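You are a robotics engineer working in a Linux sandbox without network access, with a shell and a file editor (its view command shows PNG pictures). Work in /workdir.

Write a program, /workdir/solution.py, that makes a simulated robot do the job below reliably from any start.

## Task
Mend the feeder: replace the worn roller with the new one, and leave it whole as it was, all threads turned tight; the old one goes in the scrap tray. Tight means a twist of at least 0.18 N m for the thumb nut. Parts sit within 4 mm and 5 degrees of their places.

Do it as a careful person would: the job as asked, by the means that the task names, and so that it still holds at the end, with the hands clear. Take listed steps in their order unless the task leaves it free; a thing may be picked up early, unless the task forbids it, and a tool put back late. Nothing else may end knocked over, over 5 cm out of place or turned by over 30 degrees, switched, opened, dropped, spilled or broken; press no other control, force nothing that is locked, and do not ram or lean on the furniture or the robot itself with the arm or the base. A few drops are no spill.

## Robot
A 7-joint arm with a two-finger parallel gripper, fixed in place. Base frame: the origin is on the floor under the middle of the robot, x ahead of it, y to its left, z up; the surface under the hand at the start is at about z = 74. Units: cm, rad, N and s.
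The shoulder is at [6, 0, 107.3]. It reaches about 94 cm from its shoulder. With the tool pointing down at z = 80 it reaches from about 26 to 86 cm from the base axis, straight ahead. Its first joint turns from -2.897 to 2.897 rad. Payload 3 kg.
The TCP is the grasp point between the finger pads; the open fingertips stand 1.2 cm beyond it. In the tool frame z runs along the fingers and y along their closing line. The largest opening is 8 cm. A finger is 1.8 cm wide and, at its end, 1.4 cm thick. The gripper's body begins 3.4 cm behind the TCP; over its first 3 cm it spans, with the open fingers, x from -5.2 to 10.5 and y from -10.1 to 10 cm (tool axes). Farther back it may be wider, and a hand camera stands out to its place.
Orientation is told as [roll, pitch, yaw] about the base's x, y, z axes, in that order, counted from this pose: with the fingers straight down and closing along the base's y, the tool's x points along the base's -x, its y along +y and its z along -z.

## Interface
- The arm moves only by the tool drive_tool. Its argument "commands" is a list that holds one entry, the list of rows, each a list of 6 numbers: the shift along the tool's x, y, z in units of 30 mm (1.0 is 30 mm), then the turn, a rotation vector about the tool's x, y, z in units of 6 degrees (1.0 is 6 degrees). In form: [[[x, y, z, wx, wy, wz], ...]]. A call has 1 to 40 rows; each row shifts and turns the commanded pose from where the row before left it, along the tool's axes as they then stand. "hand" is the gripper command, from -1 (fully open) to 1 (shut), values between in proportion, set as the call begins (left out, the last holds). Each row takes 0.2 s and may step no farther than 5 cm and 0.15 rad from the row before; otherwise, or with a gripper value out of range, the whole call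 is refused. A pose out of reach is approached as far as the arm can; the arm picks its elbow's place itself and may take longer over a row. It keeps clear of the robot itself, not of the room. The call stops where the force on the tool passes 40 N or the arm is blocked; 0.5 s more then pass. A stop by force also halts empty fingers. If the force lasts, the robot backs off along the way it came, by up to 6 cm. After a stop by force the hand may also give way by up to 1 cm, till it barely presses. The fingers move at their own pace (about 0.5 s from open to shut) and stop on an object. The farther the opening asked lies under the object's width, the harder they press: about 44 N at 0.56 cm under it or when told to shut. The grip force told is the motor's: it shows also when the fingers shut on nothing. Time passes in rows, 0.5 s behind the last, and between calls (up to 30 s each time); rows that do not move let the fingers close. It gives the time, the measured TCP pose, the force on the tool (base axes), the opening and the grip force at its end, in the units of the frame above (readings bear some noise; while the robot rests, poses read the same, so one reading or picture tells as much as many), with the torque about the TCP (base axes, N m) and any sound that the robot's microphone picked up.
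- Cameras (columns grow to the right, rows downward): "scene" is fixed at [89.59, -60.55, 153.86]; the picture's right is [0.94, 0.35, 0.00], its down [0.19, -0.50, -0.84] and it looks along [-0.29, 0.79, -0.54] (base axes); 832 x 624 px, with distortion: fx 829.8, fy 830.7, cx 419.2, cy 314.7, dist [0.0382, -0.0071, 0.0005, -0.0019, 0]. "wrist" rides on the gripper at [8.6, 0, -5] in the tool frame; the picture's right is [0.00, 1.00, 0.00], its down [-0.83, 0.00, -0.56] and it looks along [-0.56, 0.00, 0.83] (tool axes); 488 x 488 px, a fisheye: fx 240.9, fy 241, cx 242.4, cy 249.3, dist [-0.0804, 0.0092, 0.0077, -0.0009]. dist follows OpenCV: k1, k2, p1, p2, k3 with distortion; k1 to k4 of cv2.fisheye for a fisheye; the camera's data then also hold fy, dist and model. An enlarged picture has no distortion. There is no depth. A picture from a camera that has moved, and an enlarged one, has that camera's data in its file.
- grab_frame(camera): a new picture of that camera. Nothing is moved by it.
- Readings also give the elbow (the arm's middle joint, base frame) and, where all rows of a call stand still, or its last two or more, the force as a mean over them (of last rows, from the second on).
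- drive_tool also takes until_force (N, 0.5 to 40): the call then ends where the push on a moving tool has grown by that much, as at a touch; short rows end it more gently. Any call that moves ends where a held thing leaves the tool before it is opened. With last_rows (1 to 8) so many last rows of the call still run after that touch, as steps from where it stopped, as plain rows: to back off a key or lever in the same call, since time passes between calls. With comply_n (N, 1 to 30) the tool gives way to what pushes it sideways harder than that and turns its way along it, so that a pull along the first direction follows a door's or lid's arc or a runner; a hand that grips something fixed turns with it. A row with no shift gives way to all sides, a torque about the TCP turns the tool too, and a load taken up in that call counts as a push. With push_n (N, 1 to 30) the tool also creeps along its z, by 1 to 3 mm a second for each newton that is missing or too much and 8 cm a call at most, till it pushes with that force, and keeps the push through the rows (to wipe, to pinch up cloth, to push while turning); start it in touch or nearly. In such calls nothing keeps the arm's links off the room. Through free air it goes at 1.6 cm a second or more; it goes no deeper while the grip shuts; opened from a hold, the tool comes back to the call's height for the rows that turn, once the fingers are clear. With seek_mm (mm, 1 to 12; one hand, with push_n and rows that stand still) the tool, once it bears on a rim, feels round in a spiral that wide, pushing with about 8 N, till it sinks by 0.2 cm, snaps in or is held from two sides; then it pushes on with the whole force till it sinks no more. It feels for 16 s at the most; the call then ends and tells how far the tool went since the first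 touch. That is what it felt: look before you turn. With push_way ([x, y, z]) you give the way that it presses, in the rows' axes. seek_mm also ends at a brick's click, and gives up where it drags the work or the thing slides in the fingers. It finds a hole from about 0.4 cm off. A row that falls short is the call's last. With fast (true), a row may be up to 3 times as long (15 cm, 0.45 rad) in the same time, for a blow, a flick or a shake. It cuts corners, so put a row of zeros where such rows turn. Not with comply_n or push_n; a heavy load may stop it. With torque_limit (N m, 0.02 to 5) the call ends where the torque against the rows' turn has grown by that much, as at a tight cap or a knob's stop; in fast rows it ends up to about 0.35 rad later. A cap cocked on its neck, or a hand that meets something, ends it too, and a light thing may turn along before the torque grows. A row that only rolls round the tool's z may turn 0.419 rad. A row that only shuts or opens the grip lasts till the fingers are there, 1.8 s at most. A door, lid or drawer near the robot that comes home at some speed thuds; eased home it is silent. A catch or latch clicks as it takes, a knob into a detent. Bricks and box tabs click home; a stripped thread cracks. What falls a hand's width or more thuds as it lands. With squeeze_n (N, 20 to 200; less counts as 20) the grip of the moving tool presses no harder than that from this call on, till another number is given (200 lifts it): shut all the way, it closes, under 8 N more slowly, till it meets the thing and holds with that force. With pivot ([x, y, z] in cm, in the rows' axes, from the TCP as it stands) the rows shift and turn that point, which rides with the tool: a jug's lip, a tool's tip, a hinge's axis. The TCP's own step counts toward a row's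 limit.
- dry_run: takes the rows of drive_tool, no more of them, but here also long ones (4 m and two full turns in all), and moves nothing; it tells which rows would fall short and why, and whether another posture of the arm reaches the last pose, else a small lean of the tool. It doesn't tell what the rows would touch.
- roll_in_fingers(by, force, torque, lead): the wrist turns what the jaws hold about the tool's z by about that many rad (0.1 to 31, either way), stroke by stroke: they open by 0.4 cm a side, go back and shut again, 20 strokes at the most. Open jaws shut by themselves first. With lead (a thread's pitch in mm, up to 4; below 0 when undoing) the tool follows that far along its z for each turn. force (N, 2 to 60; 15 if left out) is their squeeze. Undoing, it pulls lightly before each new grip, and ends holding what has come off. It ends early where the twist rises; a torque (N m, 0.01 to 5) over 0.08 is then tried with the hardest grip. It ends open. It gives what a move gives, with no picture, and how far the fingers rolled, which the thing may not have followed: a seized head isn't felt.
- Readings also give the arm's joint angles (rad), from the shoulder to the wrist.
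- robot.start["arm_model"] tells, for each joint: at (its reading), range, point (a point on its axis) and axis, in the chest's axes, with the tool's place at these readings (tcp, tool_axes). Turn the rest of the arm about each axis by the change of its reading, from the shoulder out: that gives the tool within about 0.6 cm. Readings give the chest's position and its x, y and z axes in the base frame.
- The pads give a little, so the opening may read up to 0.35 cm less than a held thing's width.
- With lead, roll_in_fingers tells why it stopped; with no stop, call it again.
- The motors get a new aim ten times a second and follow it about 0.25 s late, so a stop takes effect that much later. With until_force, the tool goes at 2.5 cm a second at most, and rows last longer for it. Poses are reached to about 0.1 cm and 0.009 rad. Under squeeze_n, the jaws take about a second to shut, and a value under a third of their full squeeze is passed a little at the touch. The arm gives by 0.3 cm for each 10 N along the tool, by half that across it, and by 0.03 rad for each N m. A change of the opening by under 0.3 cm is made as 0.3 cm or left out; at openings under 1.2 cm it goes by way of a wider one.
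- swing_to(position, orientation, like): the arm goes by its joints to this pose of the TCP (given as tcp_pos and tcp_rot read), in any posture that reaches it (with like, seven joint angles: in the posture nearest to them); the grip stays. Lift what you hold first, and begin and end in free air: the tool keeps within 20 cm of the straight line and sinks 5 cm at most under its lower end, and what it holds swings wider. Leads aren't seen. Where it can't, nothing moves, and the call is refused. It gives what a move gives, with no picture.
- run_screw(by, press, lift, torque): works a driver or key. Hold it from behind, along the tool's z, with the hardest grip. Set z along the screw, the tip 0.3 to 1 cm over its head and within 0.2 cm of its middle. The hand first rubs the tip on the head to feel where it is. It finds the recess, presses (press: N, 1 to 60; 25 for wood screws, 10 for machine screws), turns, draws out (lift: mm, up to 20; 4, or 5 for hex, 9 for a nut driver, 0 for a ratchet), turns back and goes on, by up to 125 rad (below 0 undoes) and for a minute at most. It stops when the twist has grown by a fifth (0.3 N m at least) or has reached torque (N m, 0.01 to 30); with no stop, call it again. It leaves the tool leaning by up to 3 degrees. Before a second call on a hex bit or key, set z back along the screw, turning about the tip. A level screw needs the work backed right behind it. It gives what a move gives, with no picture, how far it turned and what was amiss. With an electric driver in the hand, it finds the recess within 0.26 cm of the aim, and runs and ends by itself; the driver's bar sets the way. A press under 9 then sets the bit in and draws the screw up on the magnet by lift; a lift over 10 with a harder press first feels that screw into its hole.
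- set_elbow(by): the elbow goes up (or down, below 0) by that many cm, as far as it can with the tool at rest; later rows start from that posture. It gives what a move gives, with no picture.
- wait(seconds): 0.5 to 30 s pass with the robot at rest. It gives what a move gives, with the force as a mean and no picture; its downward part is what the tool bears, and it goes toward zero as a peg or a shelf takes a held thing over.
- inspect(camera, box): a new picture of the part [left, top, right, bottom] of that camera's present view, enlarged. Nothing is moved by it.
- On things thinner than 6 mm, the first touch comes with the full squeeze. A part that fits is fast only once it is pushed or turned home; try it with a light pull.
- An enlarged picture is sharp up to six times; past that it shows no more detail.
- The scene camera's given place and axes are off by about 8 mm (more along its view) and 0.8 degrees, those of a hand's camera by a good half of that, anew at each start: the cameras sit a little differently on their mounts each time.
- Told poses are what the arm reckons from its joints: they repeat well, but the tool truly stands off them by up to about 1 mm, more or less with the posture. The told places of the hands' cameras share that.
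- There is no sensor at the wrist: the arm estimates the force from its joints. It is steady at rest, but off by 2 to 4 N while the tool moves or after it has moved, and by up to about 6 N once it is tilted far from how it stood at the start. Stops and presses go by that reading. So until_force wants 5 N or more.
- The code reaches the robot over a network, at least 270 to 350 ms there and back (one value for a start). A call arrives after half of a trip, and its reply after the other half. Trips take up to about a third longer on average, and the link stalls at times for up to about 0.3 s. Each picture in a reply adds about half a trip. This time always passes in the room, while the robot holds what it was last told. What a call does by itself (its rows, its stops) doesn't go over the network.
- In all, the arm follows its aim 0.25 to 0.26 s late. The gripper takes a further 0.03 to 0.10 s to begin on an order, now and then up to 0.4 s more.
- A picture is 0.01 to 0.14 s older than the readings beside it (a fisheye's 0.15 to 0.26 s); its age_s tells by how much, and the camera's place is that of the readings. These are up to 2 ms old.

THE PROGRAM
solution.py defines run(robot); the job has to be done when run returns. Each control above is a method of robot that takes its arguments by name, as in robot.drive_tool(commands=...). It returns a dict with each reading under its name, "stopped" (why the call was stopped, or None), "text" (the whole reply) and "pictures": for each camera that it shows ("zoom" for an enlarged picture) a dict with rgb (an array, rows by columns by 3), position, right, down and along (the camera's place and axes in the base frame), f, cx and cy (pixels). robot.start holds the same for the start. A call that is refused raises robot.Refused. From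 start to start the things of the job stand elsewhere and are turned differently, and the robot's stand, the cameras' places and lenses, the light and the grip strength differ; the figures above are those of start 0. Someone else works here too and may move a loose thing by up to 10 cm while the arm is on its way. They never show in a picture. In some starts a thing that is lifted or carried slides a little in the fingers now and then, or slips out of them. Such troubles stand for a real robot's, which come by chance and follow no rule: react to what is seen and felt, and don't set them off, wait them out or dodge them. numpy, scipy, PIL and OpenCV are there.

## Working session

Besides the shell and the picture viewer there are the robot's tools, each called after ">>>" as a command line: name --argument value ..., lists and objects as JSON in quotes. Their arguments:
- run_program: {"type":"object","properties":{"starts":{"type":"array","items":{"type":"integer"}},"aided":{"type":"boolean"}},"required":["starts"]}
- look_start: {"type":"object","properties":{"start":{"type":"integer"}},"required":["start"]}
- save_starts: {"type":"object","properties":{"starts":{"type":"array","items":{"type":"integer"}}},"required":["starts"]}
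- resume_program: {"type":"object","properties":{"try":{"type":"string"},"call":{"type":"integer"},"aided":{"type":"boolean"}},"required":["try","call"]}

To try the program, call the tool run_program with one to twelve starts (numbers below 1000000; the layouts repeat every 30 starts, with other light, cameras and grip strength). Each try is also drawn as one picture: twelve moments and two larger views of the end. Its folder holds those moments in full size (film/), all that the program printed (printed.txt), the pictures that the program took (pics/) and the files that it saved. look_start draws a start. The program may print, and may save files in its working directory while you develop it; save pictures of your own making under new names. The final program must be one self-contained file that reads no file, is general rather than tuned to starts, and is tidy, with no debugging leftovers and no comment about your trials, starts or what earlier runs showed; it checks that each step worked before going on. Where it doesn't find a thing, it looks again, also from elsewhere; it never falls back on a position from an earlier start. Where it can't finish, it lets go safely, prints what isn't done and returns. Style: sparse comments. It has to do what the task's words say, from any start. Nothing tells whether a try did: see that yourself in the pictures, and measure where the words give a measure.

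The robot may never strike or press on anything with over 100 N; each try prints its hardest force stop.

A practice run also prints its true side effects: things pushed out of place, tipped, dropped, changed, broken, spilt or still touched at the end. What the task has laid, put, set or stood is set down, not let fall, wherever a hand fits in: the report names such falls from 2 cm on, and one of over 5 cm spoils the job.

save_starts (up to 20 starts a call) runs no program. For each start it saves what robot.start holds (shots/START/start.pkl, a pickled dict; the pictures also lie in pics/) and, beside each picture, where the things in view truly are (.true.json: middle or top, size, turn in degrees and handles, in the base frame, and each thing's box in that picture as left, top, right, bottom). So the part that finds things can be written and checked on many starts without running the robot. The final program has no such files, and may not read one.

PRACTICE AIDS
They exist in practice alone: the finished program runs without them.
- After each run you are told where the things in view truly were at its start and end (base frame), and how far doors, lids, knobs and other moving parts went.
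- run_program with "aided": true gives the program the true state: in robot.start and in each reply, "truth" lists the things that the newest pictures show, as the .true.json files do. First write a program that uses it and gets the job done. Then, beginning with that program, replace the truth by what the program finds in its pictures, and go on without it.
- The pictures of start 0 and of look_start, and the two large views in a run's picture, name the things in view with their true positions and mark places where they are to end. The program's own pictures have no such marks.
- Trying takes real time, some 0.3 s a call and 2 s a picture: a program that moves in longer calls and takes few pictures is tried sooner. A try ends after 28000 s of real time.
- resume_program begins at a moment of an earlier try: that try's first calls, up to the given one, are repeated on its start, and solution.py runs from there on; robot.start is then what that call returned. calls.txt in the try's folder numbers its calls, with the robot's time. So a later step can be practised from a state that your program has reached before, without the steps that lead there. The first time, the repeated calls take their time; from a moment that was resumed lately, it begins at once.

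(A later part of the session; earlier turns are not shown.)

>>> run_program --starts '[0,1,2,3,4,5,6,7,8,9,10,11]'

```text
start 0: the program ran to its end; ended at 683 s after 176 calls; force stops 0; side effects: none; picture: runs/019_start0/film.png
truly, at the start (base frame, cm): new roller middle [37.9, 50.6, 76.0], turned 139.0 degrees; pressure bar middle [61.2, 47.0, 82.5], turned -45.0 degrees; thumb nut middle [67.4, 40.8, 83.2], turned -45.0 degrees; worn roller middle [61.5, 46.7, 78.5], turned -45.0 degrees; scrap tray top [75.3, 23.8, 74.4], turned -66.0 degrees; roller cradle middle [42.7, 64.7, 75.8], turned -79.0 degrees
truly, at the end (base frame, cm): new roller middle [61.5, 46.6, 78.5], turned -45.0 degrees; pressure bar middle [61.1, 47.1, 82.5], turned -45.0 degrees; thumb nut middle [67.4, 40.8, 83.2], turned -85.0 degrees; worn roller middle [75.4, 23.7, 76.4], turned -66.0 degrees; scrap tray top [75.3, 23.8, 74.4], turned -66.0 degrees; leaflet middle [79.2, 65.5, 87.3], turned -44.0 degrees; roller cradle middle [42.7, 64.7, 75.8], turned -79.0 degrees
The feeder is mended.

start 1: the program ran to its end; ended at 671 s after 177 calls; force stops 0; side effects: none; picture: runs/019_start1/film.png
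truly, at the start (base frame, cm): new roller middle [46.0, 39.7, 76.0], turned -25.0 degrees; pressure bar middle [57.6, 57.6, 82.5], turned -45.0 degrees; thumb nut middle [63.9, 51.4, 83.2], turned -45.0 degrees; worn roller middle [58.0, 57.3, 78.5], turned -45.0 degrees; scrap tray top [73.9, 36.6, 74.4], turned -77.0 degrees; scrap tray middle [73.9, 36.6, 75.7], turned -77.0 degrees
truly, at the end (base frame, cm): new roller middle [58.0, 57.2, 78.5], turned -45.0 degrees; pressure bar middle [57.6, 57.6, 82.5], turned -45.0 degrees; thumb nut middle [63.9, 51.4, 83.2], turned -73.0 degrees; worn roller middle [73.8, 36.3, 76.4], turned -78.0 degrees; scrap tray top [73.9, 36.6, 74.4], turned -77.0 degrees; roller cradle middle [38.9, 65.8, 75.8], turned -28.0 degrees; leaflet middle [77.4, 73.8, 87.3], turned -42.0 degrees
The feeder is mended.

start 2: the program ran to its end; ended at 742 s after 223 calls; force stops 0; side effects: none; picture: runs/019_start2/film.png
truly, at the start (base frame, cm): new roller middle [38.4, 47.4, 76.0], turned -26.0 degrees; pressure bar middle [57.6, 50.6, 82.5], turned -45.0 degrees; thumb nut middle [63.9, 44.3, 83.2], turned -45.0 degrees; worn roller middle [58.0, 50.2, 78.5], turned -45.0 degrees; scrap tray top [75.5, 38.1, 74.4], turned -29.0 degrees
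truly, at the end (base frame, cm): new roller middle [58.1, 50.2, 78.5], turned -45.0 degrees; pressure bar middle [57.6, 50.6, 82.5], turned -45.0 degrees; thumb nut middle [63.9, 44.3, 83.2], turned 92.0 degrees; worn roller middle [75.7, 38.0, 76.4], turned -29.0 degrees; scrap tray top [75.6, 38.2, 74.4], turned -29.0 degrees; roller cradle middle [43.9, 70.4, 75.8], turned -54.0 degrees; leaflet middle [82.5, 60.3, 87.3], turned -43.0 degrees
Trying to screw the thumb nut on tight: the nut was missed.
The feeder is mended.

start 3: the program ran to its end; ended at 693 s after 191 calls; force stops 0; side effects: none; picture: runs/019_start3/film.png
truly, at the start (base frame, cm): new roller middle [76.4, 4.0, 76.0], turned 178.0 degrees; pressure bar middle [71.5, -10.0, 82.5], turned -90.0 degrees; thumb nut middle [71.5, -18.8, 83.2], turned -90.0 degrees; worn roller middle [71.5, -10.5, 78.5], turned -90.0 degrees; scrap tray top [74.0, -40.6, 74.4], turned -59.0 degrees
truly, at the end (base frame, cm): new roller middle [71.6, -10.6, 78.5], turned -90.0 degrees; pressure bar middle [71.5, -9.9, 82.5], turned -90.0 degrees; thumb nut middle [71.5, -18.8, 83.2], turned -140.0 degrees; worn roller middle [74.2, -40.6, 76.4], turned -59.0 degrees; scrap tray top [74.0, -40.6, 74.4], turned -59.0 degrees; leaflet middle [97.9, -9.4, 87.3], turned -90.0 degrees; roller cradle middle [74.5, 18.6, 75.8], turned -110.0 degrees
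Trying to take the pressure bar off: the bar was missed.
The feeder is mended.

start 4: the program ran to its end; ended at 712 s after 209 calls; force stops 0; side effects: none; picture: runs/019_start4/film.png
truly, at the start (base frame, cm): new roller middle [45.8, 49.7, 76.0], turned -177.0 degrees; pressure bar middle [61.2, 54.1, 82.5], turned -45.0 degrees; thumb nut middle [67.4, 47.9, 83.2], turned -45.0 degrees; worn roller middle [61.5, 53.7, 78.5], turned -45.0 degrees; scrap tray top [75.1, 32.1, 74.4], turned -23.0 degrees
truly, at the end (base frame, cm): new roller middle [61.5, 53.7, 78.5], turned -45.0 degrees; pressure bar middle [61.3, 54.1, 82.5], turned -45.0 degrees; thumb nut middle [67.4, 47.9, 83.2], turned -89.0 degrees; worn roller middle [75.3, 32.3, 76.4], turned -23.0 degrees; scrap tray top [75.1, 32.1, 74.4], turned -23.0 degrees; leaflet middle [71.4, 74.8, 87.3], turned -50.0 degrees; roller cradle middle [48.1, 74.5, 75.8], turned -45.0 degrees
The feeder is mended.

start 5: the program ran to its end; ended at 664 s after 156 calls; force stops 0; side effects: none; picture: runs/019_start5/film.png
truly, at the start (base frame, cm): new roller middle [48.3, 44.7, 76.0], turned -49.0 degrees; pressure bar middle [61.2, 54.1, 82.5], turned -45.0 degrees; thumb nut middle [67.4, 47.9, 83.2], turned -45.0 degrees; worn roller middle [61.5, 53.7, 78.5], turned -45.0 degrees; scrap tray top [76.8, 31.3, 74.4], turned -42.0 degrees
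truly, at the end (base frame, cm): new roller middle [61.5, 53.7, 78.5], turned -45.0 degrees; pressure bar middle [61.1, 54.1, 82.5], turned -45.0 degrees; thumb nut middle [67.4, 47.9, 83.2], turned 123.0 degrees; worn roller middle [76.8, 31.1, 76.4], turned -42.0 degrees; scrap tray top [76.7, 31.3, 74.4], turned -42.0 degrees; leaflet middle [79.8, 65.7, 87.3], turned -45.0 degrees; roller cradle middle [43.5, 70.8, 75.8], turned -30.0 degrees
Trying to take the thumb nut off: the nut slipped out of the fingers.
The feeder is mended.

start 6: the program ran to its end; ended at 715 s after 195 calls; force stops 0; side effects: none; picture: runs/019_start6/film.png
truly, at the start (base frame, cm): new roller middle [61.7, 8.1, 76.0], turned -169.0 degrees; pressure bar middle [71.5, -5.0, 82.5], turned -90.0 degrees; thumb nut middle [71.5, -13.8, 83.2], turned -90.0 degrees; worn roller middle [71.5, -5.5, 78.5], turned -90.0 degrees; scrap tray top [64.0, -30.0, 74.4], turned -53.0 degrees; scrap tray middle [64.0, -30.0, 75.7], turned -53.0 degrees
truly, at the end (base frame, cm): new roller middle [71.5, -5.5, 78.5], turned -90.0 degrees; pressure bar middle [71.4, -4.9, 82.5], turned -90.0 degrees; thumb nut middle [71.5, -13.8, 83.2], turned 49.0 degrees; worn roller middle [63.6, -30.6, 76.4], turned 127.0 degrees; scrap tray top [64.0, -30.1, 74.4], turned -53.0 degrees; leaflet middle [91.8, -2.6, 87.3], turned -89.0 degrees; roller cradle middle [64.6, 21.3, 75.8], turned -84.0 degrees
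The feeder is mended.

start 7: the program ran to its end; ended at 426 s after 113 calls; force stops 0; side effects: none; picture: runs/019_start7/film.png
truly, at the start (base frame, cm): new roller middle [26.1, 63.1, 76.0], turned -108.0 degrees; pressure bar middle [47.0, 61.2, 82.5], turned -45.0 degrees; thumb nut middle [53.2, 54.9, 83.2], turned -45.0 degrees; worn roller middle [47.4, 60.8, 78.5], turned -45.0 degrees; scrap tray top [59.4, 39.7, 74.4], turned -67.0 degrees
truly, at the end (base frame, cm): new roller middle [47.6, 60.7, 78.5], turned -45.0 degrees; pressure bar middle [47.0, 61.1, 82.5], turned -45.0 degrees; thumb nut middle [53.2, 54.9, 83.9], turned 127.0 degrees; worn roller middle [59.6, 39.5, 76.4], turned -67.0 degrees; scrap tray top [59.5, 39.7, 74.4], turned -67.0 degrees; leaflet middle [64.8, 75.8, 87.3], turned -55.0 degrees; roller cradle middle [33.8, 76.9, 75.8], turned -22.0 degrees
Trying to take the thumb nut off: the nut slipped out of the fingers.
Trying to put the pressure bar back: the bar was missed.
Trying to screw the thumb nut on tight: the hand cannot get at the nut.
Trying to screw the thumb nut on tight: the hand cannot get at the nut.
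Trying to screw the thumb nut on tight: the hand cannot get at the nut.
Trying to screw the thumb nut on tight: the hand cannot get at the nut.
Trying to screw the thumb nut on tight: the hand cannot get at the nut.
Trying to screw the thumb nut on tight: the hand cannot get at the nut.
Not done: screw the thumb nut on tight.

start 8: the program ran to its end; ended at 844 s after 197 calls; force stops 0; side effects: none; picture: runs/019_start8/film.png
truly, at the start (base frame, cm): new roller middle [31.8, 55.2, 76.0], turned -89.0 degrees; pressure bar middle [54.1, 54.1, 82.5], turned -45.0 degrees; thumb nut middle [60.3, 47.9, 83.2], turned -45.0 degrees; worn roller middle [54.4, 53.7, 78.5], turned -45.0 degrees; scrap tray top [60.3, 31.6, 74.4], turned -66.0 degrees
truly, at the end (base frame, cm): new roller middle [54.4, 53.7, 78.5], turned -45.0 degrees; pressure bar middle [54.1, 54.2, 82.5], turned -45.0 degrees; thumb nut middle [60.3, 47.9, 83.2], turned -103.0 degrees; worn roller middle [60.7, 31.7, 76.4], turned -65.0 degrees; scrap tray top [60.3, 31.7, 74.4], turned -66.0 degrees; leaflet middle [65.8, 73.9, 87.3], turned -41.0 degrees; roller cradle middle [35.0, 70.3, 75.8], turned -36.0 degrees; scrap tray middle [60.3, 31.7, 75.7], turned -66.0 degrees
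The feeder is mended.

start 9: the program ran to its end; ended at 745 s after 203 calls; force stops 0; side effects: none; picture: runs/019_start9/film.png
truly, at the start (base frame, cm): new roller middle [70.7, 24.4, 76.0], turned 13.0 degrees; pressure bar middle [71.5, 5.0, 82.5], turned -90.0 degrees; thumb nut middle [71.5, -3.8, 83.2], turned -90.0 degrees; worn roller middle [71.5, 4.5, 78.5], turned -90.0 degrees; scrap tray top [67.8, -23.0, 74.4], turned -86.0 degrees; scrap tray middle [67.8, -23.0, 75.7], turned -86.0 degrees
truly, at the end (base frame, cm): new roller middle [71.5, 4.4, 78.5], turned -90.0 degrees; pressure bar middle [71.5, 5.0, 82.5], turned -90.0 degrees; thumb nut middle [71.5, -3.8, 83.2], turned 22.0 degrees; worn roller middle [67.5, -23.2, 76.4], turned -85.0 degrees; scrap tray top [67.8, -23.0, 74.4], turned -86.0 degrees; leaflet middle [94.3, -4.8, 87.3], turned -94.0 degrees; roller cradle middle [78.7, 30.3, 75.8], turned -56.0 degrees
The feeder is mended.

start 10: the program ran to its end; ended at 645 s after 43 calls; force stops 0; side effects: wf nut is still touched; picture: runs/019_start10/film.png
truly, at the start (base frame, cm): new roller middle [88.0, 24.8, 76.0], turned -85.0 degrees; pressure bar middle [71.5, -5.0, 82.5], turned -90.0 degrees; thumb nut middle [71.5, -13.8, 83.2], turned -90.0 degrees; worn roller middle [71.5, -5.5, 78.5], turned -90.0 degrees; scrap tray top [76.0, -31.8, 74.4], turned -78.0 degrees
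truly, at the end (base frame, cm): new roller middle [88.0, 24.8, 76.0], turned -85.0 degrees; pressure bar middle [71.5, -5.0, 82.5], turned -90.0 degrees; thumb nut middle [71.5, -13.8, 89.5], turned 94.0 degrees; worn roller middle [71.5, -5.5, 78.5], turned -90.0 degrees; scrap tray top [76.0, -31.8, 74.4], turned -78.0 degrees; scrap tray middle [76.0, -31.8, 75.7], turned -78.0 degrees; leaflet middle [97.3, -5.8, 87.3], turned -88.0 degrees; roller cradle middle [62.9, 11.4, 75.8], turned -100.0 degrees
Trying to take the thumb nut off: the nut does not come off.
Trying to take the thumb nut off: there is no room for the nut.
Trying to take the thumb nut off: there is no room for the nut.
Trying to take the thumb nut off: there is no room for the nut.
Trying to take the thumb nut off: there is no room for the nut.
Trying to take the thumb nut off: there is no room for the nut.
Withdrawing: there is no room for the nut.
Not done: take the thumb nut off; take the pressure bar off; lay the worn roller in the scrap tray; fit the new roller; put the pressure bar back; screw the thumb nut on tight.

start 11: the program ran to its end; ended at 556 s after 40 calls; force stops 0; side effects: wf nut is still touched; picture: runs/019_start11/film.png
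truly, at the start (base frame, cm): new roller middle [8.7, 55.4, 76.0], turned 137.0 degrees; pressure bar middle [10.0, 71.5, 82.5], turned 0.0 degrees; thumb nut middle [18.8, 71.5, 83.2], turned 0.0 degrees; worn roller middle [10.5, 71.5, 78.5], turned 0.0 degrees; scrap tray top [35.7, 63.8, 74.4], turned -9.0 degrees; scrap tray middle [35.7, 63.8, 75.7], turned -9.0 degrees
truly, at the end (base frame, cm): new roller middle [8.7, 55.4, 76.0], turned 137.0 degrees; pressure bar middle [10.0, 71.5, 82.5], turned 0.0 degrees; thumb nut middle [18.8, 71.6, 89.5], turned 136.0 degrees; worn roller middle [10.5, 71.5, 78.5], turned 0.0 degrees; scrap tray top [35.7, 63.8, 74.4], turned -9.0 degrees; leaflet middle [14.0, 93.5, 87.3], turned 4.0 degrees; scrap tray middle [35.7, 63.8, 75.7], turned -9.0 degrees; roller cradle middle [-8.9, 63.2, 75.8], turned -24.0 degrees
Trying to take the thumb nut off: the nut does not come off.
Trying to take the thumb nut off: there is no room for the nut.
Trying to take the thumb nut off: there is no room for the nut.
Trying to take the thumb nut off: there is no room for the nut.
Trying to take the thumb nut off: there is no room for the nut.
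Trying to take the thumb nut off: there is no room for the nut.
Withdrawing: there is no room for the nut.
Not done: take the thumb nut off; take the pressure bar off; lay the worn roller in the scrap tray; fit the new roller; put the pressure bar back; screw the thumb nut on tight.
```

```bash
cd /workdir; ls; ls runs | tail -30; wc -l src/*.py dev/debug.py; cat build.sh
```

```text
__pycache__
build.sh
dev
pics
runs
shots
solution.py
src
start0
009_start16
009_start2
009_start21
009_start23
009_start25
009_start28
009_start3
009_start9
010_start3
011_start15
012_start28
013_start15
014_start15
015_start15
016_start15
017_start15
018_start0
018_start15
019_start0
019_start1
019_start10
019_start11
019_start2
019_start3
019_start4
019_start5
019_start6
019_start7
019_start8
019_start9
  170 src/1_geometry.py
  113 src/2_models.py
  307 src/3_vision.py
  116 src/4_arm.py
  100 src/5_plan.py
  434 src/6_job.py
   69 dev/debug.py
 1309 total
#!/bin/sh
cd /workdir
if [ "$1" = final ]; then cat src/*.py > solution.py; else cat src/*.py dev/debug.py > solution.py; fi
python3 -m pyflakes solution.py 2>/dev/null || python3 -m py_compile solution.py
```

```bash
cd /workdir; cat src/1_geometry.py src/2_models.py
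```

```text
"""Replace the worn roller of the webbing feeder. Units: cm, rad, N. Poses are 4 x 4 matrices."""
from collections import namedtuple
from functools import lru_cache
from itertools import product

import cv2
import numpy as np
from scipy.spatial import ConvexHull
from scipy.spatial.transform import Rotation

BENCH = 74.0
UP = np.array([0.0, 0.0, 1.0])
rad = np.radians
norm = np.linalg.norm
inv = np.linalg.inv


# ---------------------------------------------------------------- geometry

def pose(shift=(0, 0, 0), turn=(0, 0, 0)):
    T = np.eye(4)
    T[:3, :3] = Rotation.from_rotvec(np.asarray(turn, float)).as_matrix()
    T[:3, 3] = shift
    return T


def on_bench(x, y, yaw=0.0, height=0.0):
    return pose((x, y, BENCH + height), (0, 0, yaw))


def carry(T, points):
    return np.asarray(points, float) @ T[:3, :3].T + T[:3, 3]


def shifted(T, shift):
    return pose(shift) @ T


def raised(T, height):
    return shifted(T, UP * height)


def unit(v):
    return np.asarray(v, float) / (norm(v) + 1e-12)


def wrap(angle):
    return (angle + np.pi) % (2 * np.pi) - np.pi


def heading(T):
    return np.arctan2(T[1, 0], T[0, 0])


def bearing(point):
    return np.arctan2(point[1], point[0])


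def turn_of(T):
    return Rotation.from_matrix(T[:3, :3]).as_rotvec()


def gap(A, B):
    return norm(A[:3, 3] - B[:3, 3])


def angle(a, b):
    return np.arctan2(norm(np.cross(a, b)), np.dot(a, b))


def spun(T, turn):
    return pose(T[:3, 3]) @ pose(turn=UP * turn) @ pose(-T[:3, 3]) @ T


def grid(*axes):
    return np.stack(np.meshgrid(*axes, indexing="ij"), -1).reshape(-1, len(axes))


def span(reach, step):
    n = int(round(reach / step))
    return np.arange(-n, n + 1) * step


def box(x, y, z, bevel=0.0):
    corners = np.array(list(product(x, y, z)), float)
    if not bevel:
        return corners
    signs = np.sign(corners - corners.mean(0))
    ways = np.array([unit(w) for w in product((0, 0.5, 1), repeat=3) if max(w) == 1])
    return ((corners - signs * bevel)[:, None] + signs[:, None] * ways * bevel).reshape(-1, 3)


def rod(axis, ends, radius, at=(0, 0), sides=32):
    a = np.arange(sides) * 2 * np.pi / sides
    ring = np.c_[at[0] + radius * np.cos(a), at[1] + radius * np.sin(a)]
    return np.vstack([np.insert(ring, axis, end, 1) for end in ends])


class Part:
    """A convex solid or a flat mark; its outline is matched in pictures with the given weight."""

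    def __init__(self, corners, colour=None, weight=1.0):
        self.corners = np.unique(np.round(corners, 5), axis=0)
        self.colour = colour
        self.weight = weight if colour else 0.0
        self.middle = self.corners.mean(0)
        self.low, self.high = self.corners.min(0), self.corners.max(0)
        self.solid = (self.high - self.low).min() > 1e-3
        solid = self.corners if self.solid else np.vstack([self.corners, self.middle + 0.01])
        self.planes = np.unique(ConvexHull(solid).equations.round(5), axis=0)

    def entry(self, eye, rays):
        """How far along each ray the part begins (inf for a miss)."""
        slope = rays @ self.planes[:, :3].T
        slope[np.abs(slope) < 1e-9] = 1e-9
        t = -(self.planes[:, :3] @ eye + self.planes[:, 3]) / slope
        near = np.where(slope < 0, t, -np.inf).max(1)
        far = np.where(slope > 0, t, np.inf).min(1)
        return np.where((near < far) & (near > 0), near, np.inf)

    def distance(self, points):
        return (points @ self.planes[:, :3].T + self.planes[:, 3]).max(-1)

    def outline(self, eye, spacing):
        """Points and tangents of the outline seen from eye, spacing rad apart."""
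        rays = self.corners - eye
        ahead = unit((rays / norm(rays, axis=1, keepdims=True)).mean(0))
        side = unit(np.cross(ahead, np.eye(3)[np.abs(ahead).argmin()]))
        flat = rays @ np.c_[side, np.cross(ahead, side)] / np.maximum(rays @ ahead, 0.05)[:, None]
        ring = self.corners[cv2.convexHull(flat.astype(np.float32) * 100, returnPoints=False)[:, 0]]
        steps = np.roll(ring, -1, 0) - ring
        sight = ring + steps / 2 - eye
        angles = norm(np.cross(steps, sight), axis=1) / (sight ** 2).sum(1) + 1e-9
        ends = np.cumsum(angles)
        marks = np.arange(spacing / 2, ends[-1], spacing)
        k = np.searchsorted(ends, marks)
        points = ring[k] + steps[k] * (1 - (ends[k] - marks) / angles[k])[:, None]
        return points, steps[k] / norm(steps[k], axis=1, keepdims=True)

    def skin(self, step):
        """Points that cover the surface."""
        points = [self.corners]
        hull = ConvexHull(self.corners)
        for a, b, c in self.corners[hull.simplices]:
            n = int(max(norm(a - b), norm(b - c), norm(c - a)) / step) + 1
            mix = grid(np.arange(n + 1), np.arange(n + 1))
            mix = mix[mix.sum(1) <= n] / n
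            points.append(a + mix @ np.array([b - a, c - a]))
        points = np.vstack(points)
        return points[np.unique(np.round(points / (0.7 * step)), axis=0, return_index=True)[1]]


def clearance(points, things, limit=3.0):
    """The least distance from the points to the things, up to limit."""
    least = limit
    for parts, T in things:
        local = carry(inv(T), points)
        low, high = local.min(0) - limit, local.max(0) + limit
        for part in parts:
            if part.solid and (part.high > low).all() and (part.low < high).all():
                near = local[((local > part.low - limit) & (local < part.high + limit)).all(1)]
                if len(near):
                    least = min(least, part.distance(near).min())
    return least


def room_for(points, things, limit):
    return min(clearance(points, things, limit), points[:, 2].min() - BENCH)


# ---------------------------------------------------------------- the things, each in its own frame

STUD_X = 8.8
STUD_TOP = 9.5
SEATS = {
    "worn roller": pose((0, 0, 4.5)),
    "new roller": pose((0, 0, 4.5)),
    "bar": pose((0, 0, 7.6)),
    "nut": pose((STUD_X, 0, 9.2)),
}


def cheek(sx, sy):
    profile = [(0.6, 1.2), (3.4, 1.2), (2.0, 6.9), (0.9, 6.9), (0.6, 6.1)]
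    return Part([(sx * x, sy * y, z) for x in (3.7, 5.1) for y, z in profile], "green", 0.3)


def roller_parts(colour):
    return [
        Part(rod(0, (-3.4, 3.4), 2.0), colour),
        Part(rod(0, (-5.8, 6.8), 0.5, sides=16), "steel", 0.5),
        Part(rod(0, (5.85, 6.6), 1.53), "brass", 0.5),
    ]


@lru_cache(None)
def hand_parts(width):
    """Palm and fingers in the tool frame."""
    parts = [Part(np.vstack([box((-2.0, 2.0), (-10.1, 10.1), (-3.6,)), box((-2.9, 2.9), (-10.1, 10.1), (-11,))]))]
    for s in (-1, 1):
        y = s * (width / 2 + np.array([0.0, 1.4, 1.0, 2.7]))
        parts.append(Part(box((-0.9, 0.9), y[:2], (-0.9, 1.1))))
        parts.append(Part(np.vstack([box((-1.0, 1.0), (y[2], y[1]), (-0.3,)), box((-1.1, 1.1), y[2:], (-2.1, -3.6))])))
    return parts


WRIST_PARTS = [
    Part(box((-5.3, -2.9), (-2.2, 2.2), (-8.8, -4.7))),
    Part([(x, y, z) for x, z in ((9.3, -4.6), (11.3, -7.1), (9.0, -8.9), (7.1, -6.2)) for y in (-1.6, 1.6)]),
    Part(box((2.9, 9.0), (-1.5, 1.5), (-10, -7))),
    Part(box((-4.6, 4.6), (-9, 9), (-22, -11))),
]

MODELS = {
    "feeder": [
        Part(box((-10.5, 10.5), (-4.5, 10.5), (0, 1.2), 0.2), "green"),
        Part(box((-5.85, 4.95), (4.55, 9.95), (1.2, 6.2), 0.8), "dark", 0.5),
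        Part(box((-4.73, 3.84), (5.82, 8.68), (6.27,)), "white", 2.0),
        Part(box((5.0, 7.2), (5.05, 9.45), (1.2, 7.0), 0.3), "green", 0.5),
        Part(rod(0, (5.8, 6.6), 1.75, (3.35, 4.6)), "brass", 0.2),
        *[Part(box((10.5 * s, 12.7 * s), (-1.2, 1.2), (0, 0.5)), "green", 0.5) for s in (-1, 1)],
        *[Part(rod(2, (1.2, 6.9), 1.1, (STUD_X * s, 0)), "steel", 0.3) for s in (-1, 1)],
        *[Part(rod(2, (6.9, STUD_TOP), 0.4, (STUD_X * s, 0), 12), "steel", 0.3) for s in (-1, 1)],
        *[cheek(sx, sy) for sx in (-1, 1) for sy in (-1, 1)],
    ],
    "bar": [
        Part(box((-10.4, 10.4), (-1.6, 1.6), (-0.7, 0.7)), "steel"),
        Part(box((-3.5, 3.5), (-0.9, 0.9), (0.4, 2.5), 0.3), "dark"),
        *[Part(rod(2, (0.7,), 0.48, (STUD_X * s, 0)), "hole") for s in (-1, 1)],
    ],
    "nut": [
        Part(rod(2, (-0.35, 0.9), 1.56), "brass"),
        Part(rod(2, (-0.9, -0.35), 0.9), "brass", 0.3),
        Part(rod(2, (0.9,), 1.565), "crease", 0.5),
        Part(rod(2, (0.9,), 0.41), "hole"),
    ],
    "new roller": roller_parts("orange"),
    "worn roller": roller_parts("dark"),
    "tray": [
        Part(box((-9, 9), (-6, 6), (0, 3.5), 0.3), "red"),
    ],
    "cradle": [
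        Part(box((-7.5, 7.5), (-3, 3), (0, 0.8)), "wood"),
        *[Part(box((3.7 * s, 5.1 * s), (-1.5, 1.5), (0.8, 3.6)), "wood", 0.1) for s in (-1, 1)],
    ],
    "board": [
        Part([(x, y, z) for x in (-21, 21) for y, z in ((0, 0), (13.4, 26.5), (13.7, 26.3), (0.3, 0))], "paper"),
    ],
}

# What blocks the hand and the sight.
SOLIDS = dict(MODELS)
SOLIDS["feeder"] = [*MODELS["feeder"], Part(box((-5.85, 4.95), (4.55, 9.95), (1.2, 6.2)))]
SOLIDS["tray"] = [
    Part(box((-9, 9), (-6, 6), (0, 0.4))),
    *[Part(box((8.2 * s, 9 * s), (-6, 6), (0, 3.5))) for s in (-1, 1)],
    *[Part(box((-9, 9), (5.2 * s, 6 * s), (0, 3.5))) for s in (-1, 1)],
]
SOLIDS["board"] = [Part([(x, y, z) for x in (-21, 21) for y, z in ((0, 0), (13.4, 26.5), (19, 0))])]

WHOLE_FEEDER = MODELS["feeder"] + [
    Part(carry(SEATS[name], part.corners), part.colour, part.weight)
    for name in ("bar", "nut", "worn roller") for part in MODELS[name]
]

# For the search: the telling colour, its height, its radius, the yaws to tell apart, and the least score.
LOOKS = {
    "feeder": ("green", 2.0, 9.0, 360, 0.6),
    "bar": ("dark", 2.5, 2.5, 180, 0.55),
    "nut": ("brass", 1.4, 1.6, 360, 0.55),
    "new roller": ("orange", 2.0, 3.0, 360, 0.55),
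    "worn roller": ("dark", 2.0, 3.0, 360, 0.55),
    "tray": ("red", 2.0, 8.0, 180, 0.6),
    "cradle": ("wood", 0.8, 5.0, 180, 0.82),
}

# The ways in which a thing can rest on the bench.
RESTS = {name: [np.eye(4)] for name in MODELS}
RESTS["new roller"] = RESTS["worn roller"] = [pose((0, 0, 2.0))]
RESTS["bar"] = [pose((0, 0, 0.7)), pose((0, 0, 1.6), (np.pi / 2, 0, 0)), pose((0, 0, 1.6), (-np.pi / 2, 0, 0))]
RESTS["nut"] = [pose((0, 0, 0.9)), pose((0, 0, 0.9), (np.pi, 0, 0)), pose((0, 0, 1.56), (0, np.pi / 2, 0))]
```

```bash
cd /workdir; cat src/3_vision.py src/4_arm.py
```

```text
# ---------------------------------------------------------------- vision

LYING = (1, 1, 1e-3, 1e-4, 1e-4, 0.2)
PROPPED = (1, 1, 0.5, 0.1, 0.1, 0.2)
IN_HAND = (1, 0.1, 1, 0.003, 0.3, 0.005)


def ramp(x, zero, one):
    return np.clip((x - zero) / (one - zero), 0, 1)


def likeness(rgb, colour):
    """How well colours, scaled so that the bench is (1, 1, 1), suit a material."""
    hsv = cv2.cvtColor(np.ascontiguousarray(rgb, np.float32), cv2.COLOR_RGB2HSV)
    h, s, v = (hsv[..., 0] + 60) % 360 - 60, hsv[..., 1], hsv[..., 2]
    if colour == "green":
        return ramp(h, 90, 115) * ramp(h, 205, 180) * ramp(s, 0.07, 0.15) * ramp(v, 0.08, 0.15)
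    if colour == "red":
        return ramp(h, -22, -12) * ramp(h, 14, 8) * ramp(s, 0.3, 0.45) * ramp(v, 0.15, 0.25)
    if colour == "orange":
        return ramp(h, 10, 15) * ramp(h, 33, 28) * ramp(s, 0.52, 0.66) * ramp(v, 0.3, 0.5)
    if colour == "brass":
        return ramp(h, 28, 35) * ramp(h, 75, 62) * ramp(s + ramp(h, 40, 48) / 4, 0.48, 0.6) * ramp(v, 0.1, 0.2)
    if colour == "wood":
        return ramp(h, 22, 27) * ramp(h, 42, 37) * ramp(s, 0.25, 0.35) * ramp(s, 0.72, 0.6)
    if colour == "paper":
        return ramp(h, 5, 20) * ramp(h, 85, 65) * ramp(s, 0.04, 0.08) * ramp(s, 0.33, 0.25) * ramp(v, 0.45, 0.7)
    if colour == "dark":
        return ramp(v, 1.05, 0.45) * ramp(s * v, 0.16, 0.09) * ramp(v, 0.02, 0.06)
    if colour == "crease":
        return np.full(h.shape, 0.5)
    if colour == "hole":
        return ramp(v, 1.8, 0.0)
    if colour == "white":
        return ramp(v, 0.6, 1.4) * ramp(s, 0.25, 0.12)
    if colour == "steel":
        return ramp(s, 0.4, 0.2)
    return ramp(s, 0.16, 0.09) * ramp(v, 0.3, 0.45) * ramp(v, 1.7, 1.45)


class View:
    """A picture with its camera; mount is the error of the camera's told place."""

    def __init__(self, picture, mount=None, cover=()):
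        self.lens = picture
        self.fisheye = picture.get("model") == "fisheye"
        self.told = np.eye(4)
        self.told[:3] = np.c_[picture["right"], picture["down"], picture["along"], picture["position"]]
        self.told[:3, :3] = Rotation.from_matrix(self.told[:3, :3]).as_matrix()
        self.mount = np.eye(4) if mount is None else mount
        self.cover = list(cover)
        rgb = cv2.GaussianBlur(picture["rgb"].astype(np.float32), (0, 0), 0.6)
        self.rows, self.columns = rgb.shape[:2]
        ground = rgb[:300:3, ::3] if self.fisheye else rgb[self.rows // 3::4, ::4]
        ground = ground.reshape(-1, 3)
        top = ground.max(1)
        grey = ground[(top > 45) & (top < 240) & (ground.min(1) > 0.7 * top)]
        self.rgb = rgb / (np.median(grey, 0) if len(grey) > 50 else 128)
        self.maps = {}

    @property
    def camera(self):
        return self.told @ self.mount

    def map(self, colour):
        if colour not in self.maps:
            self.maps[colour] = likeness(self.rgb, colour)
        return self.maps[colour]

    def project(self, points, mount=None):
        q = carry(inv(self.camera if mount is None else self.told @ mount), points)
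        x, y, z = q[..., 0], q[..., 1], q[..., 2]
        k = self.lens.get("dist", np.zeros(5))
        if self.fisheye:
            r = np.hypot(x, y) + 1e-9
            a = np.minimum(np.arctan2(r, z), 1.5)
            a2 = a * a
            scale = a * (1 + a2 * (k[0] + a2 * (k[1] + a2 * (k[2] + a2 * k[3])))) / r
            x, y = x * scale, y * scale
        else:
            z = np.maximum(z, 0.8 * np.hypot(x, y) + 1e-6)
            x, y = x / z, y / z
            r2 = x * x + y * y
            scale = 1 + r2 * (k[0] + r2 * (k[1] + r2 * k[4]))
            x, y = (x * scale + 2 * k[2] * x * y + k[3] * (r2 + 2 * x * x),
                    y * scale + 2 * k[3] * x * y + k[2] * (r2 + 2 * y * y))
        lens = self.lens
        return np.stack([lens["f"] * x + lens["cx"], lens.get("fy", lens["f"]) * y + lens["cy"]], -1)

    def inside(self, pixels):
        x, y = pixels[..., 0], pixels[..., 1]
        ok = (x > 3) & (y > 3) & (x < self.columns - 4) & (y < self.rows - 4)
        if self.fisheye:
            ok &= np.hypot(x - self.lens["cx"], y - self.lens["cy"]) < self.columns / 2 - 8
        return ok

    def read(self, image, pixels):
        pixels = pixels.astype(np.float32)
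        return cv2.remap(image, pixels[..., 0], pixels[..., 1], cv2.INTER_LINEAR)

    def hidden(self, points, things=(), own=None):
        eye = self.camera[:3, 3]
        out = np.zeros(len(points), bool)
        for parts, T in [*self.cover, *things]:
            local_eye = carry(inv(T), eye)
            rays = carry(inv(T), points) - local_eye
            limit = 1 - 0.06 / norm(rays, axis=1)
            for part in parts:
                if part.solid and part is not own:
                    out |= part.entry(local_eye, rays) < limit
        return out

    def sees(self, points, things=()):
        return self.inside(self.project(points)) & ~self.hidden(points, things)


def match_edges(view, parts, T, reach, others):
    """Pair points of the model's outlines with the likeliest edge within reach pixels."""
    eye = carry(inv(T), view.camera[:3, 3])
    steps = span(reach + 3, 0.5)
    found = []
    for part in parts:
        if not part.weight:
            continue
        points, tangents = part.outline(eye, 3.0 / view.lens["f"])
        world = carry(T, points)
        seen = view.inside(view.project(world)) & ~view.hidden(world, [(parts, T), *others], part)
        if not seen.any():
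            continue
        points, tangents, world = points[seen], tangents[seen], world[seen]
        pixels = view.project(world)
        along = view.project(carry(T, points + 0.01 * tangents)) - pixels
        along /= norm(along, axis=1, keepdims=True) + 1e-12
        normals = along[:, ::-1] * [1, -1]
        inward = view.project(carry(T, points + 0.01 * (part.middle - points))) - pixels
        normals *= -np.sign((normals * inward).sum(1, keepdims=True))
        line = pixels[:, None] + normals[:, None] * steps[:, None]
        rgb = sum(view.read(view.rgb, line + k * along[:, None]) for k in (-1, 0, 1)) / 3
        change = rgb[:, 7:-5] - rgb[:, 5:-7]
        tint = change - change.mean(2, keepdims=True)
        strength = np.sqrt((change ** 2).mean(2) + 6 * (tint ** 2).mean(2))
        suits = likeness(rgb, part.colour)
        within, beyond = suits[:, 2:-10], suits[:, 10:-2]
        fitting = within * (1 - (0.5 if part.colour == "steel" else 0.9) * beyond)
        peak = (strength >= np.roll(strength, 1, 1)) & (strength > np.roll(strength, -1, 1))
        peak[:, [0, -1]] = False
        score = peak * fitting * strength / (strength + 0.08) * np.exp(-(steps[6:-6] / reach) ** 2)
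        k = np.clip(score.argmax(1), 1, score.shape[1] - 2)
        i = np.arange(len(k))
        a, b, c = strength[i, k - 1], strength[i, k], strength[i, k + 1]
        offset = steps[6:-6][k] + 0.25 * np.clip((a - c) / np.minimum(a - 2 * b + c, -1e-9), -1, 1)
        trust = (score[i, k] > 0.03) * ramp(b, 0.015, 0.08) * ramp(fitting[i, k], 0.0, 0.4)
        found.append((points, pixels + normals * offset[:, None], normals, trust, np.full(len(k), part.weight)))
    return [np.concatenate(column) for column in zip(*found)]


def fit(views, parts, guess, sway, reaches=(8, 5, 3, 2, 2), others=(), axes=np.eye(4), calibrate=False):
    """Refine a pose on the edges in the views; sway says how far it may stray along and about the axes.

    Returns the pose and the share of the outline that was found in place."""
    sway = np.r_[sway, [0.5] * 3 + [0.012] * 3] if calibrate else np.asarray(sway, float)
    mount = views[0].mount
    x = np.zeros(len(sway))
    if calibrate:
        x[6:] = np.r_[mount[:3, 3], turn_of(mount)]
    frame = pose(guess[:3, 3], turn_of(axes))
    share = 0.0

    def moved(x):
        return frame @ pose(x[:3], x[3:6]) @ inv(frame) @ guess

    def errors(x):
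        T = moved(x)
        lens = pose(x[6:9], x[9:]) if calibrate else None
        return np.concatenate([((view.project(carry(T, m[0]), lens) - m[1]) * m[2]).sum(1) for view, m in pairs])

    for reach in reaches:
        T = moved(x)
        pairs = [(view, match_edges(view, parts, T, reach, others)) for view in views]
        pairs = [pair for pair in pairs if pair[1]]
        if not pairs:
            return T, 0.0
        trust, weight = (np.concatenate([m[k] for _, m in pairs]) for k in (3, 4))
        for _ in range(4):
            e = errors(x)
            J = np.stack([(errors(x + d) - e) / 1e-4 for d in np.eye(len(x)) * 1e-4], 1)
            w = trust * weight / (1 + (e / (0.3 * reach)) ** 2) ** 2
            x -= np.linalg.solve(J.T @ (J * w[:, None]) + np.diag(sway ** -2), J.T @ (w * e) + x / sway ** 2)
        if calibrate:
            mount[:] = pose(x[6:9], x[9:])
        share = (weight * (trust > 0.3) * (np.abs(errors(x)) < 1.0)).sum() / weight.sum()
    return moved(x), share


def spots(view, name, things, count, near=None, within=np.inf):
    """Places on the bench where the thing's colour shows as a patch of about its size."""
    colour, height, radius = LOOKS[name][:3]
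    step = min(radius / 3, 1.0)
    centre, reach = (np.array([35.0, 20.0]), 90.0) if near is None else (near[:2], min(within, 90.0) + 2 * radius)
    ticks = span(reach, step)
    xy = centre + grid(ticks, ticks)
    points = np.c_[xy, np.full(len(xy), BENCH + height)]
    pixels = view.project(points).reshape(len(ticks), -1, 2)
    plan = (view.read(view.map(colour), pixels) * view.inside(pixels)).ravel()
    plan[norm(xy, axis=1) > 115] = 0
    shows = np.flatnonzero(plan > 0.1)
    plan[shows[view.hidden(points[shows], things)]] = 0
    plan = plan.reshape(len(ticks), -1).astype(np.float32)
    blob = (cv2.GaussianBlur(plan, (0, 0), 0.6 * radius / step) - cv2.GaussianBlur(plan, (0, 0), 1.3 * radius / step))
    peaks = ((blob >= cv2.dilate(blob, np.ones((7, 7)))) & (blob > 0.03)).ravel()
    peaks = np.flatnonzero(peaks & (norm(xy - centre, axis=1) < within))
    return points[peaks[np.argsort(-blob.ravel()[peaks])[:count]]]


def best_shift(view, parts, colour, T, shifts, things):
    """Slide a rendering of the model over the bench; returns the best score and its pose."""
    eye = view.camera[:3, 3]
    corners = carry(T, np.vstack([part.corners for part in parts]))
    level = corners[:, 2].mean()
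    shadow = eye + (corners - eye) * ((level - eye[2]) / np.minimum(corners[:, 2] - eye[2], -1))[:, None]
    low, high = shadow.min(0)[:2], shadow.max(0)[:2]
    low, high = low - 0.12 * (high - low).max(), high + 0.12 * (high - low).max()
    n = 28
    xy = grid(np.linspace(low[0], high[0], n), np.linspace(low[1], high[1], n))
    rays = np.c_[xy, np.full(n * n, level)] - eye
    solid = [part for part in parts if part.colour in ("green", "red", "orange", "brass", "wood", "paper",
                                                       "dark", "white", "steel")]
    depth = np.array([part.entry(carry(inv(T), eye), rays @ T[:3, :3]) for part in solid])
    hit = np.isfinite(depth.min(0))
    shown = np.where(hit, np.array([part.colour for part in solid])[depth.argmin(0)], "")
    points = eye + rays * np.where(hit, depth.min(0), 1)[:, None]
    key = (shown == colour).reshape(n, n).astype(np.uint8)
    rim = (cv2.dilate(key, np.ones((5, 5))) > key).ravel()
    used = rim | (hit & (shown != "steel"))
    used[used] = view.sees(points[used], things)
    if (used & (shown == colour)).sum() <= 0.3 * key.sum():
        return 0.0, T
    pixels = view.project(points[used] + shifts[:, None])
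    shown, rim = shown[used], rim[used]
    groups = [view.read(view.map(c), pixels[:, shown == c]) for c in set(shown) - {"", "steel"}]
    if rim.any():
        groups.append(1 - view.read(view.map(colour), pixels[:, rim]))
    weights = np.array([group.shape[1] for group in groups]) ** 0.4
    scores = np.exp(weights @ np.log([0.03 + group.mean(1) for group in groups]) / weights.sum())
    return scores.max(), shifted(T, shifts[scores.argmax()])


def flat_shifts(reach, step):
    return grid(span(reach, step), span(reach, step), [0.0])


def candidates(view, name, parts, things=(), count=3, near=None, within=np.inf):
    """Rough poses of a thing resting on the bench with their scores, the best first."""
    colour, _, radius, yaws = LOOKS[name][:4]
    found = []
    for spot in spots(view, name, things, count, near, within):
        for rest in RESTS[name]:
            round_ = name == "nut" and abs(rest[2, 2]) > 0.9
            tries = [best_shift(view, parts, colour, on_bench(*spot[:2], rad(yaw)) @ rest,
                                flat_shifts(0.8 * radius, radius / 5), things)
                     for yaw in ([0] if round_ else range(0, yaws, 15))]
            T = max(tries, key=lambda t: t[0])[1]
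            tries = [best_shift(view, parts, colour, spun(T, rad(yaw)), flat_shifts(radius / 5, radius / 15), things)
                     for yaw in ([0] if round_ else span(9, 3))]
            found.append(max(tries, key=lambda t: t[0]))
    return sorted(found, key=lambda t: -t[0])


def resemblance(view, name, T, things):
    return best_shift(view, MODELS[name], LOOKS[name][0], T, np.zeros((1, 3)), things)[0]


def locate(view, name, things, near=None, within=np.inf):
    """The pose of a loose thing on the bench, or None."""
    best, found = 0.0, None
    for _, guess in candidates(view, name, MODELS[name], things, 4, near, within)[:3]:
        T, share = fit([view], MODELS[name], guess, LYING, others=things)
        if share < 0.65:
            propped, more = fit([view], MODELS[name], T, PROPPED, (12, 8, 5, 3, 2, 2), things)
            if more > share + 0.12:
                T, share = propped, more
        score = resemblance(view, name, T, things)
        if score > LOOKS[name][4] and share > 0.25 and score + share > best:
            best, found = score + share, T
    return found


def board_guess(views, feeder):
    """The instruction board behind the feeder, by the step from paper to bench along its rim."""
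    across, up = span(20, 2), np.arange(2.0, 15.0, 2.0)
    slope = unit((0, 13.4, 26.5))
    rim = np.vstack([np.outer(across, (1, 0, 0)), *[np.outer(up, slope) + (21 * s, 0, 0) for s in (-1, 1)]])
    inward = np.vstack([np.tile(slope, (len(across), 1)), *[np.tile((-s, 0, 0), (len(up), 1)) for s in (-1, 1)]])
    shifts = grid(span(20, 0.7), span(9, 0.7), [0.0]) @ feeder[:3, :3].T
    best = (0.0, None)
    for yaw in span(16, 2):
        T = feeder @ pose((0, 16, 0), (0, 0, rad(yaw)))
        score = 0
        for view in views:
            inner, outer = (view.project(carry(T, rim + k * inward) + shifts[:, None]) for k in (0.8, -1.0))
            step = view.read(view.map("paper"), inner) - view.read(view.map("paper"), outer)
            score = score + (step * view.inside(inner) * view.inside(outer)).mean(1) / len(views)
        if score.max() > best[0]:
            best = (score.max(), shifted(T, shifts[score.argmax()]))
    return best


# ---------------------------------------------------------------- the arm

DOWN = pose(turn=(0, np.pi, 0))
WRIST_MIDDLE = np.pi / 4
WRIST_SWING = 2.5
WRIST_REACH = 71.2


class Trouble(Exception):
    """A step went wrong and has to be tried again."""


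def upright(point, yaw, lean=(0, 0, 0)):
    return pose(point, lean) @ pose(turn=UP * yaw) @ DOWN


def backed(tool, distance):
    return tool @ pose((0, 0, -distance))


def posture(tool):
    """Place, lean from straight down, and the wrist's turn from the middle of its range."""
    lean = unit(np.cross(-UP, tool[:3, 2])) * angle(-UP, tool[:3, 2])
    yaw = heading(pose(turn=-lean) @ tool @ DOWN)
    return np.r_[tool[:3, 3], lean, wrap(yaw - bearing(tool[:3, 3]) - WRIST_MIDDLE)]


def way(start, end, step, wrist=None):
    """Poses along the straight line, with the wrist turning inside its range."""
    a, b = posture(start), posture(end)
    if wrist is not None:
        a[6] = wrist + wrap(a[6] - wrist)
    if abs(wrap(b[6] - a[6])) < 0.5:
        b[6] = a[6] + wrap(b[6] - a[6])
    swing = wrap(bearing(b) - bearing(a))
    turn = norm(b[3:6] - a[3:6]) + abs(b[6] - a[6]) + 1.5 * abs(swing)
    count = int(max(norm(b[:3] - a[:3]) / step, turn / 0.13)) + 1
    return [upright(p[:3], p[6] + bearing(p) + WRIST_MIDDLE, p[3:6]) for p in np.linspace(a, b, count + 1)]


class Arm:
    def __init__(self, robot):
        self.robot = robot
        self.shoulder = np.add(robot.start["chest position"], robot.start["arm_model"]["point"][0])
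        self.note(robot.start)
        self.aim = self.pose

    def note(self, reply):
        self.pose = pose(reply["tcp_pos"], Rotation.from_euler("xyz", reply["tcp_rot"]).as_rotvec()) @ DOWN
        self.wrist = -reply["joint angles"][6] - WRIST_MIDDLE
        self.width = reply["gripper_width"]
        self.twist = reply["moment"][2]
        self.stopped = reply["stopped"]

    def stretch(self, tool):
        """How far the wrist is from the shoulder."""
        flange = backed(tool, 20.7)[:3, 3]
        inward = self.shoulder - flange
        inward -= tool[:3, 2] * (inward @ tool[:3, 2])
        return norm(flange + 8.8 * unit(inward) - self.shoulder)

    def strain(self, tool):
        """Zero for an easy pose, more near the arm's limits, infinite beyond them."""
        reach, turn = self.stretch(tool), abs(posture(tool)[6])
        if not 25 < reach < WRIST_REACH or turn > WRIST_SWING:
            return np.inf
        return 2 * ramp(reach, WRIST_REACH - 2, WRIST_REACH) + ramp(turn, WRIST_SWING - 0.5, WRIST_SWING)

    def go(self, tool, step=3.0, **options):
        """Move in a straight line; tells whether the move ran to its end."""
        path = way(self.aim, tool, step, self.wrist)
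        steps = [inv(a) @ b for a, b in zip(path, path[1:])]
        rows = [np.r_[T[:3, 3] / 3, turn_of(T) / rad(6)].tolist() for T in steps]
        for k in range(0, len(rows), 40):
            self.note(self.robot.drive_tool(commands=[rows[k:k + 40]], **options))
            if self.stopped or gap(self.pose, path[min(k + 40, len(rows))]) > 0.8:
                self.aim = self.pose
                return False
        miss = inv(tool) @ self.pose
        self.aim = tool @ pose(miss[:3, 3] / 2, turn_of(miss) / 2)
        return True

    def move(self, tool, step=3.0, tolerance=0.5):
        """Move through free air and correct until the pose is met."""
        for _ in range(5):
            if not self.go(tool, step):
                raise Trouble("the arm was stopped on its way")
            if gap(self.pose, tool) + 5 * norm(turn_of(inv(tool) @ self.pose)) < tolerance:
                break

    def ease(self, tool, force=8.0, step=0.4):
        """Move gently until something is touched; tells whether the pose was reached."""
        for _ in range(4):
            before = self.pose
            if self.go(tool, step, until_force=force):
                return True
            if gap(before, self.pose) < 0.25 or self.width < 0.5:
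                break
        return False

    def rest(self, **options):
        self.note(self.robot.drive_tool(commands=[[[0.0] * 6] * 4], **options))

    def open(self, width):
        self.rest(hand=float(np.clip(1 - width / 4, -1, 1)))

    def shut(self):
        self.rest(hand=1.0, squeeze_n=200)

    def roll(self, by, lead, torque):
        reply = self.robot.roll_in_fingers(by=by, lead=lead, force=40, torque=torque)
        self.note(reply)
        self.aim = self.pose
        return abs(reply.get("fingers rolled", by))
```

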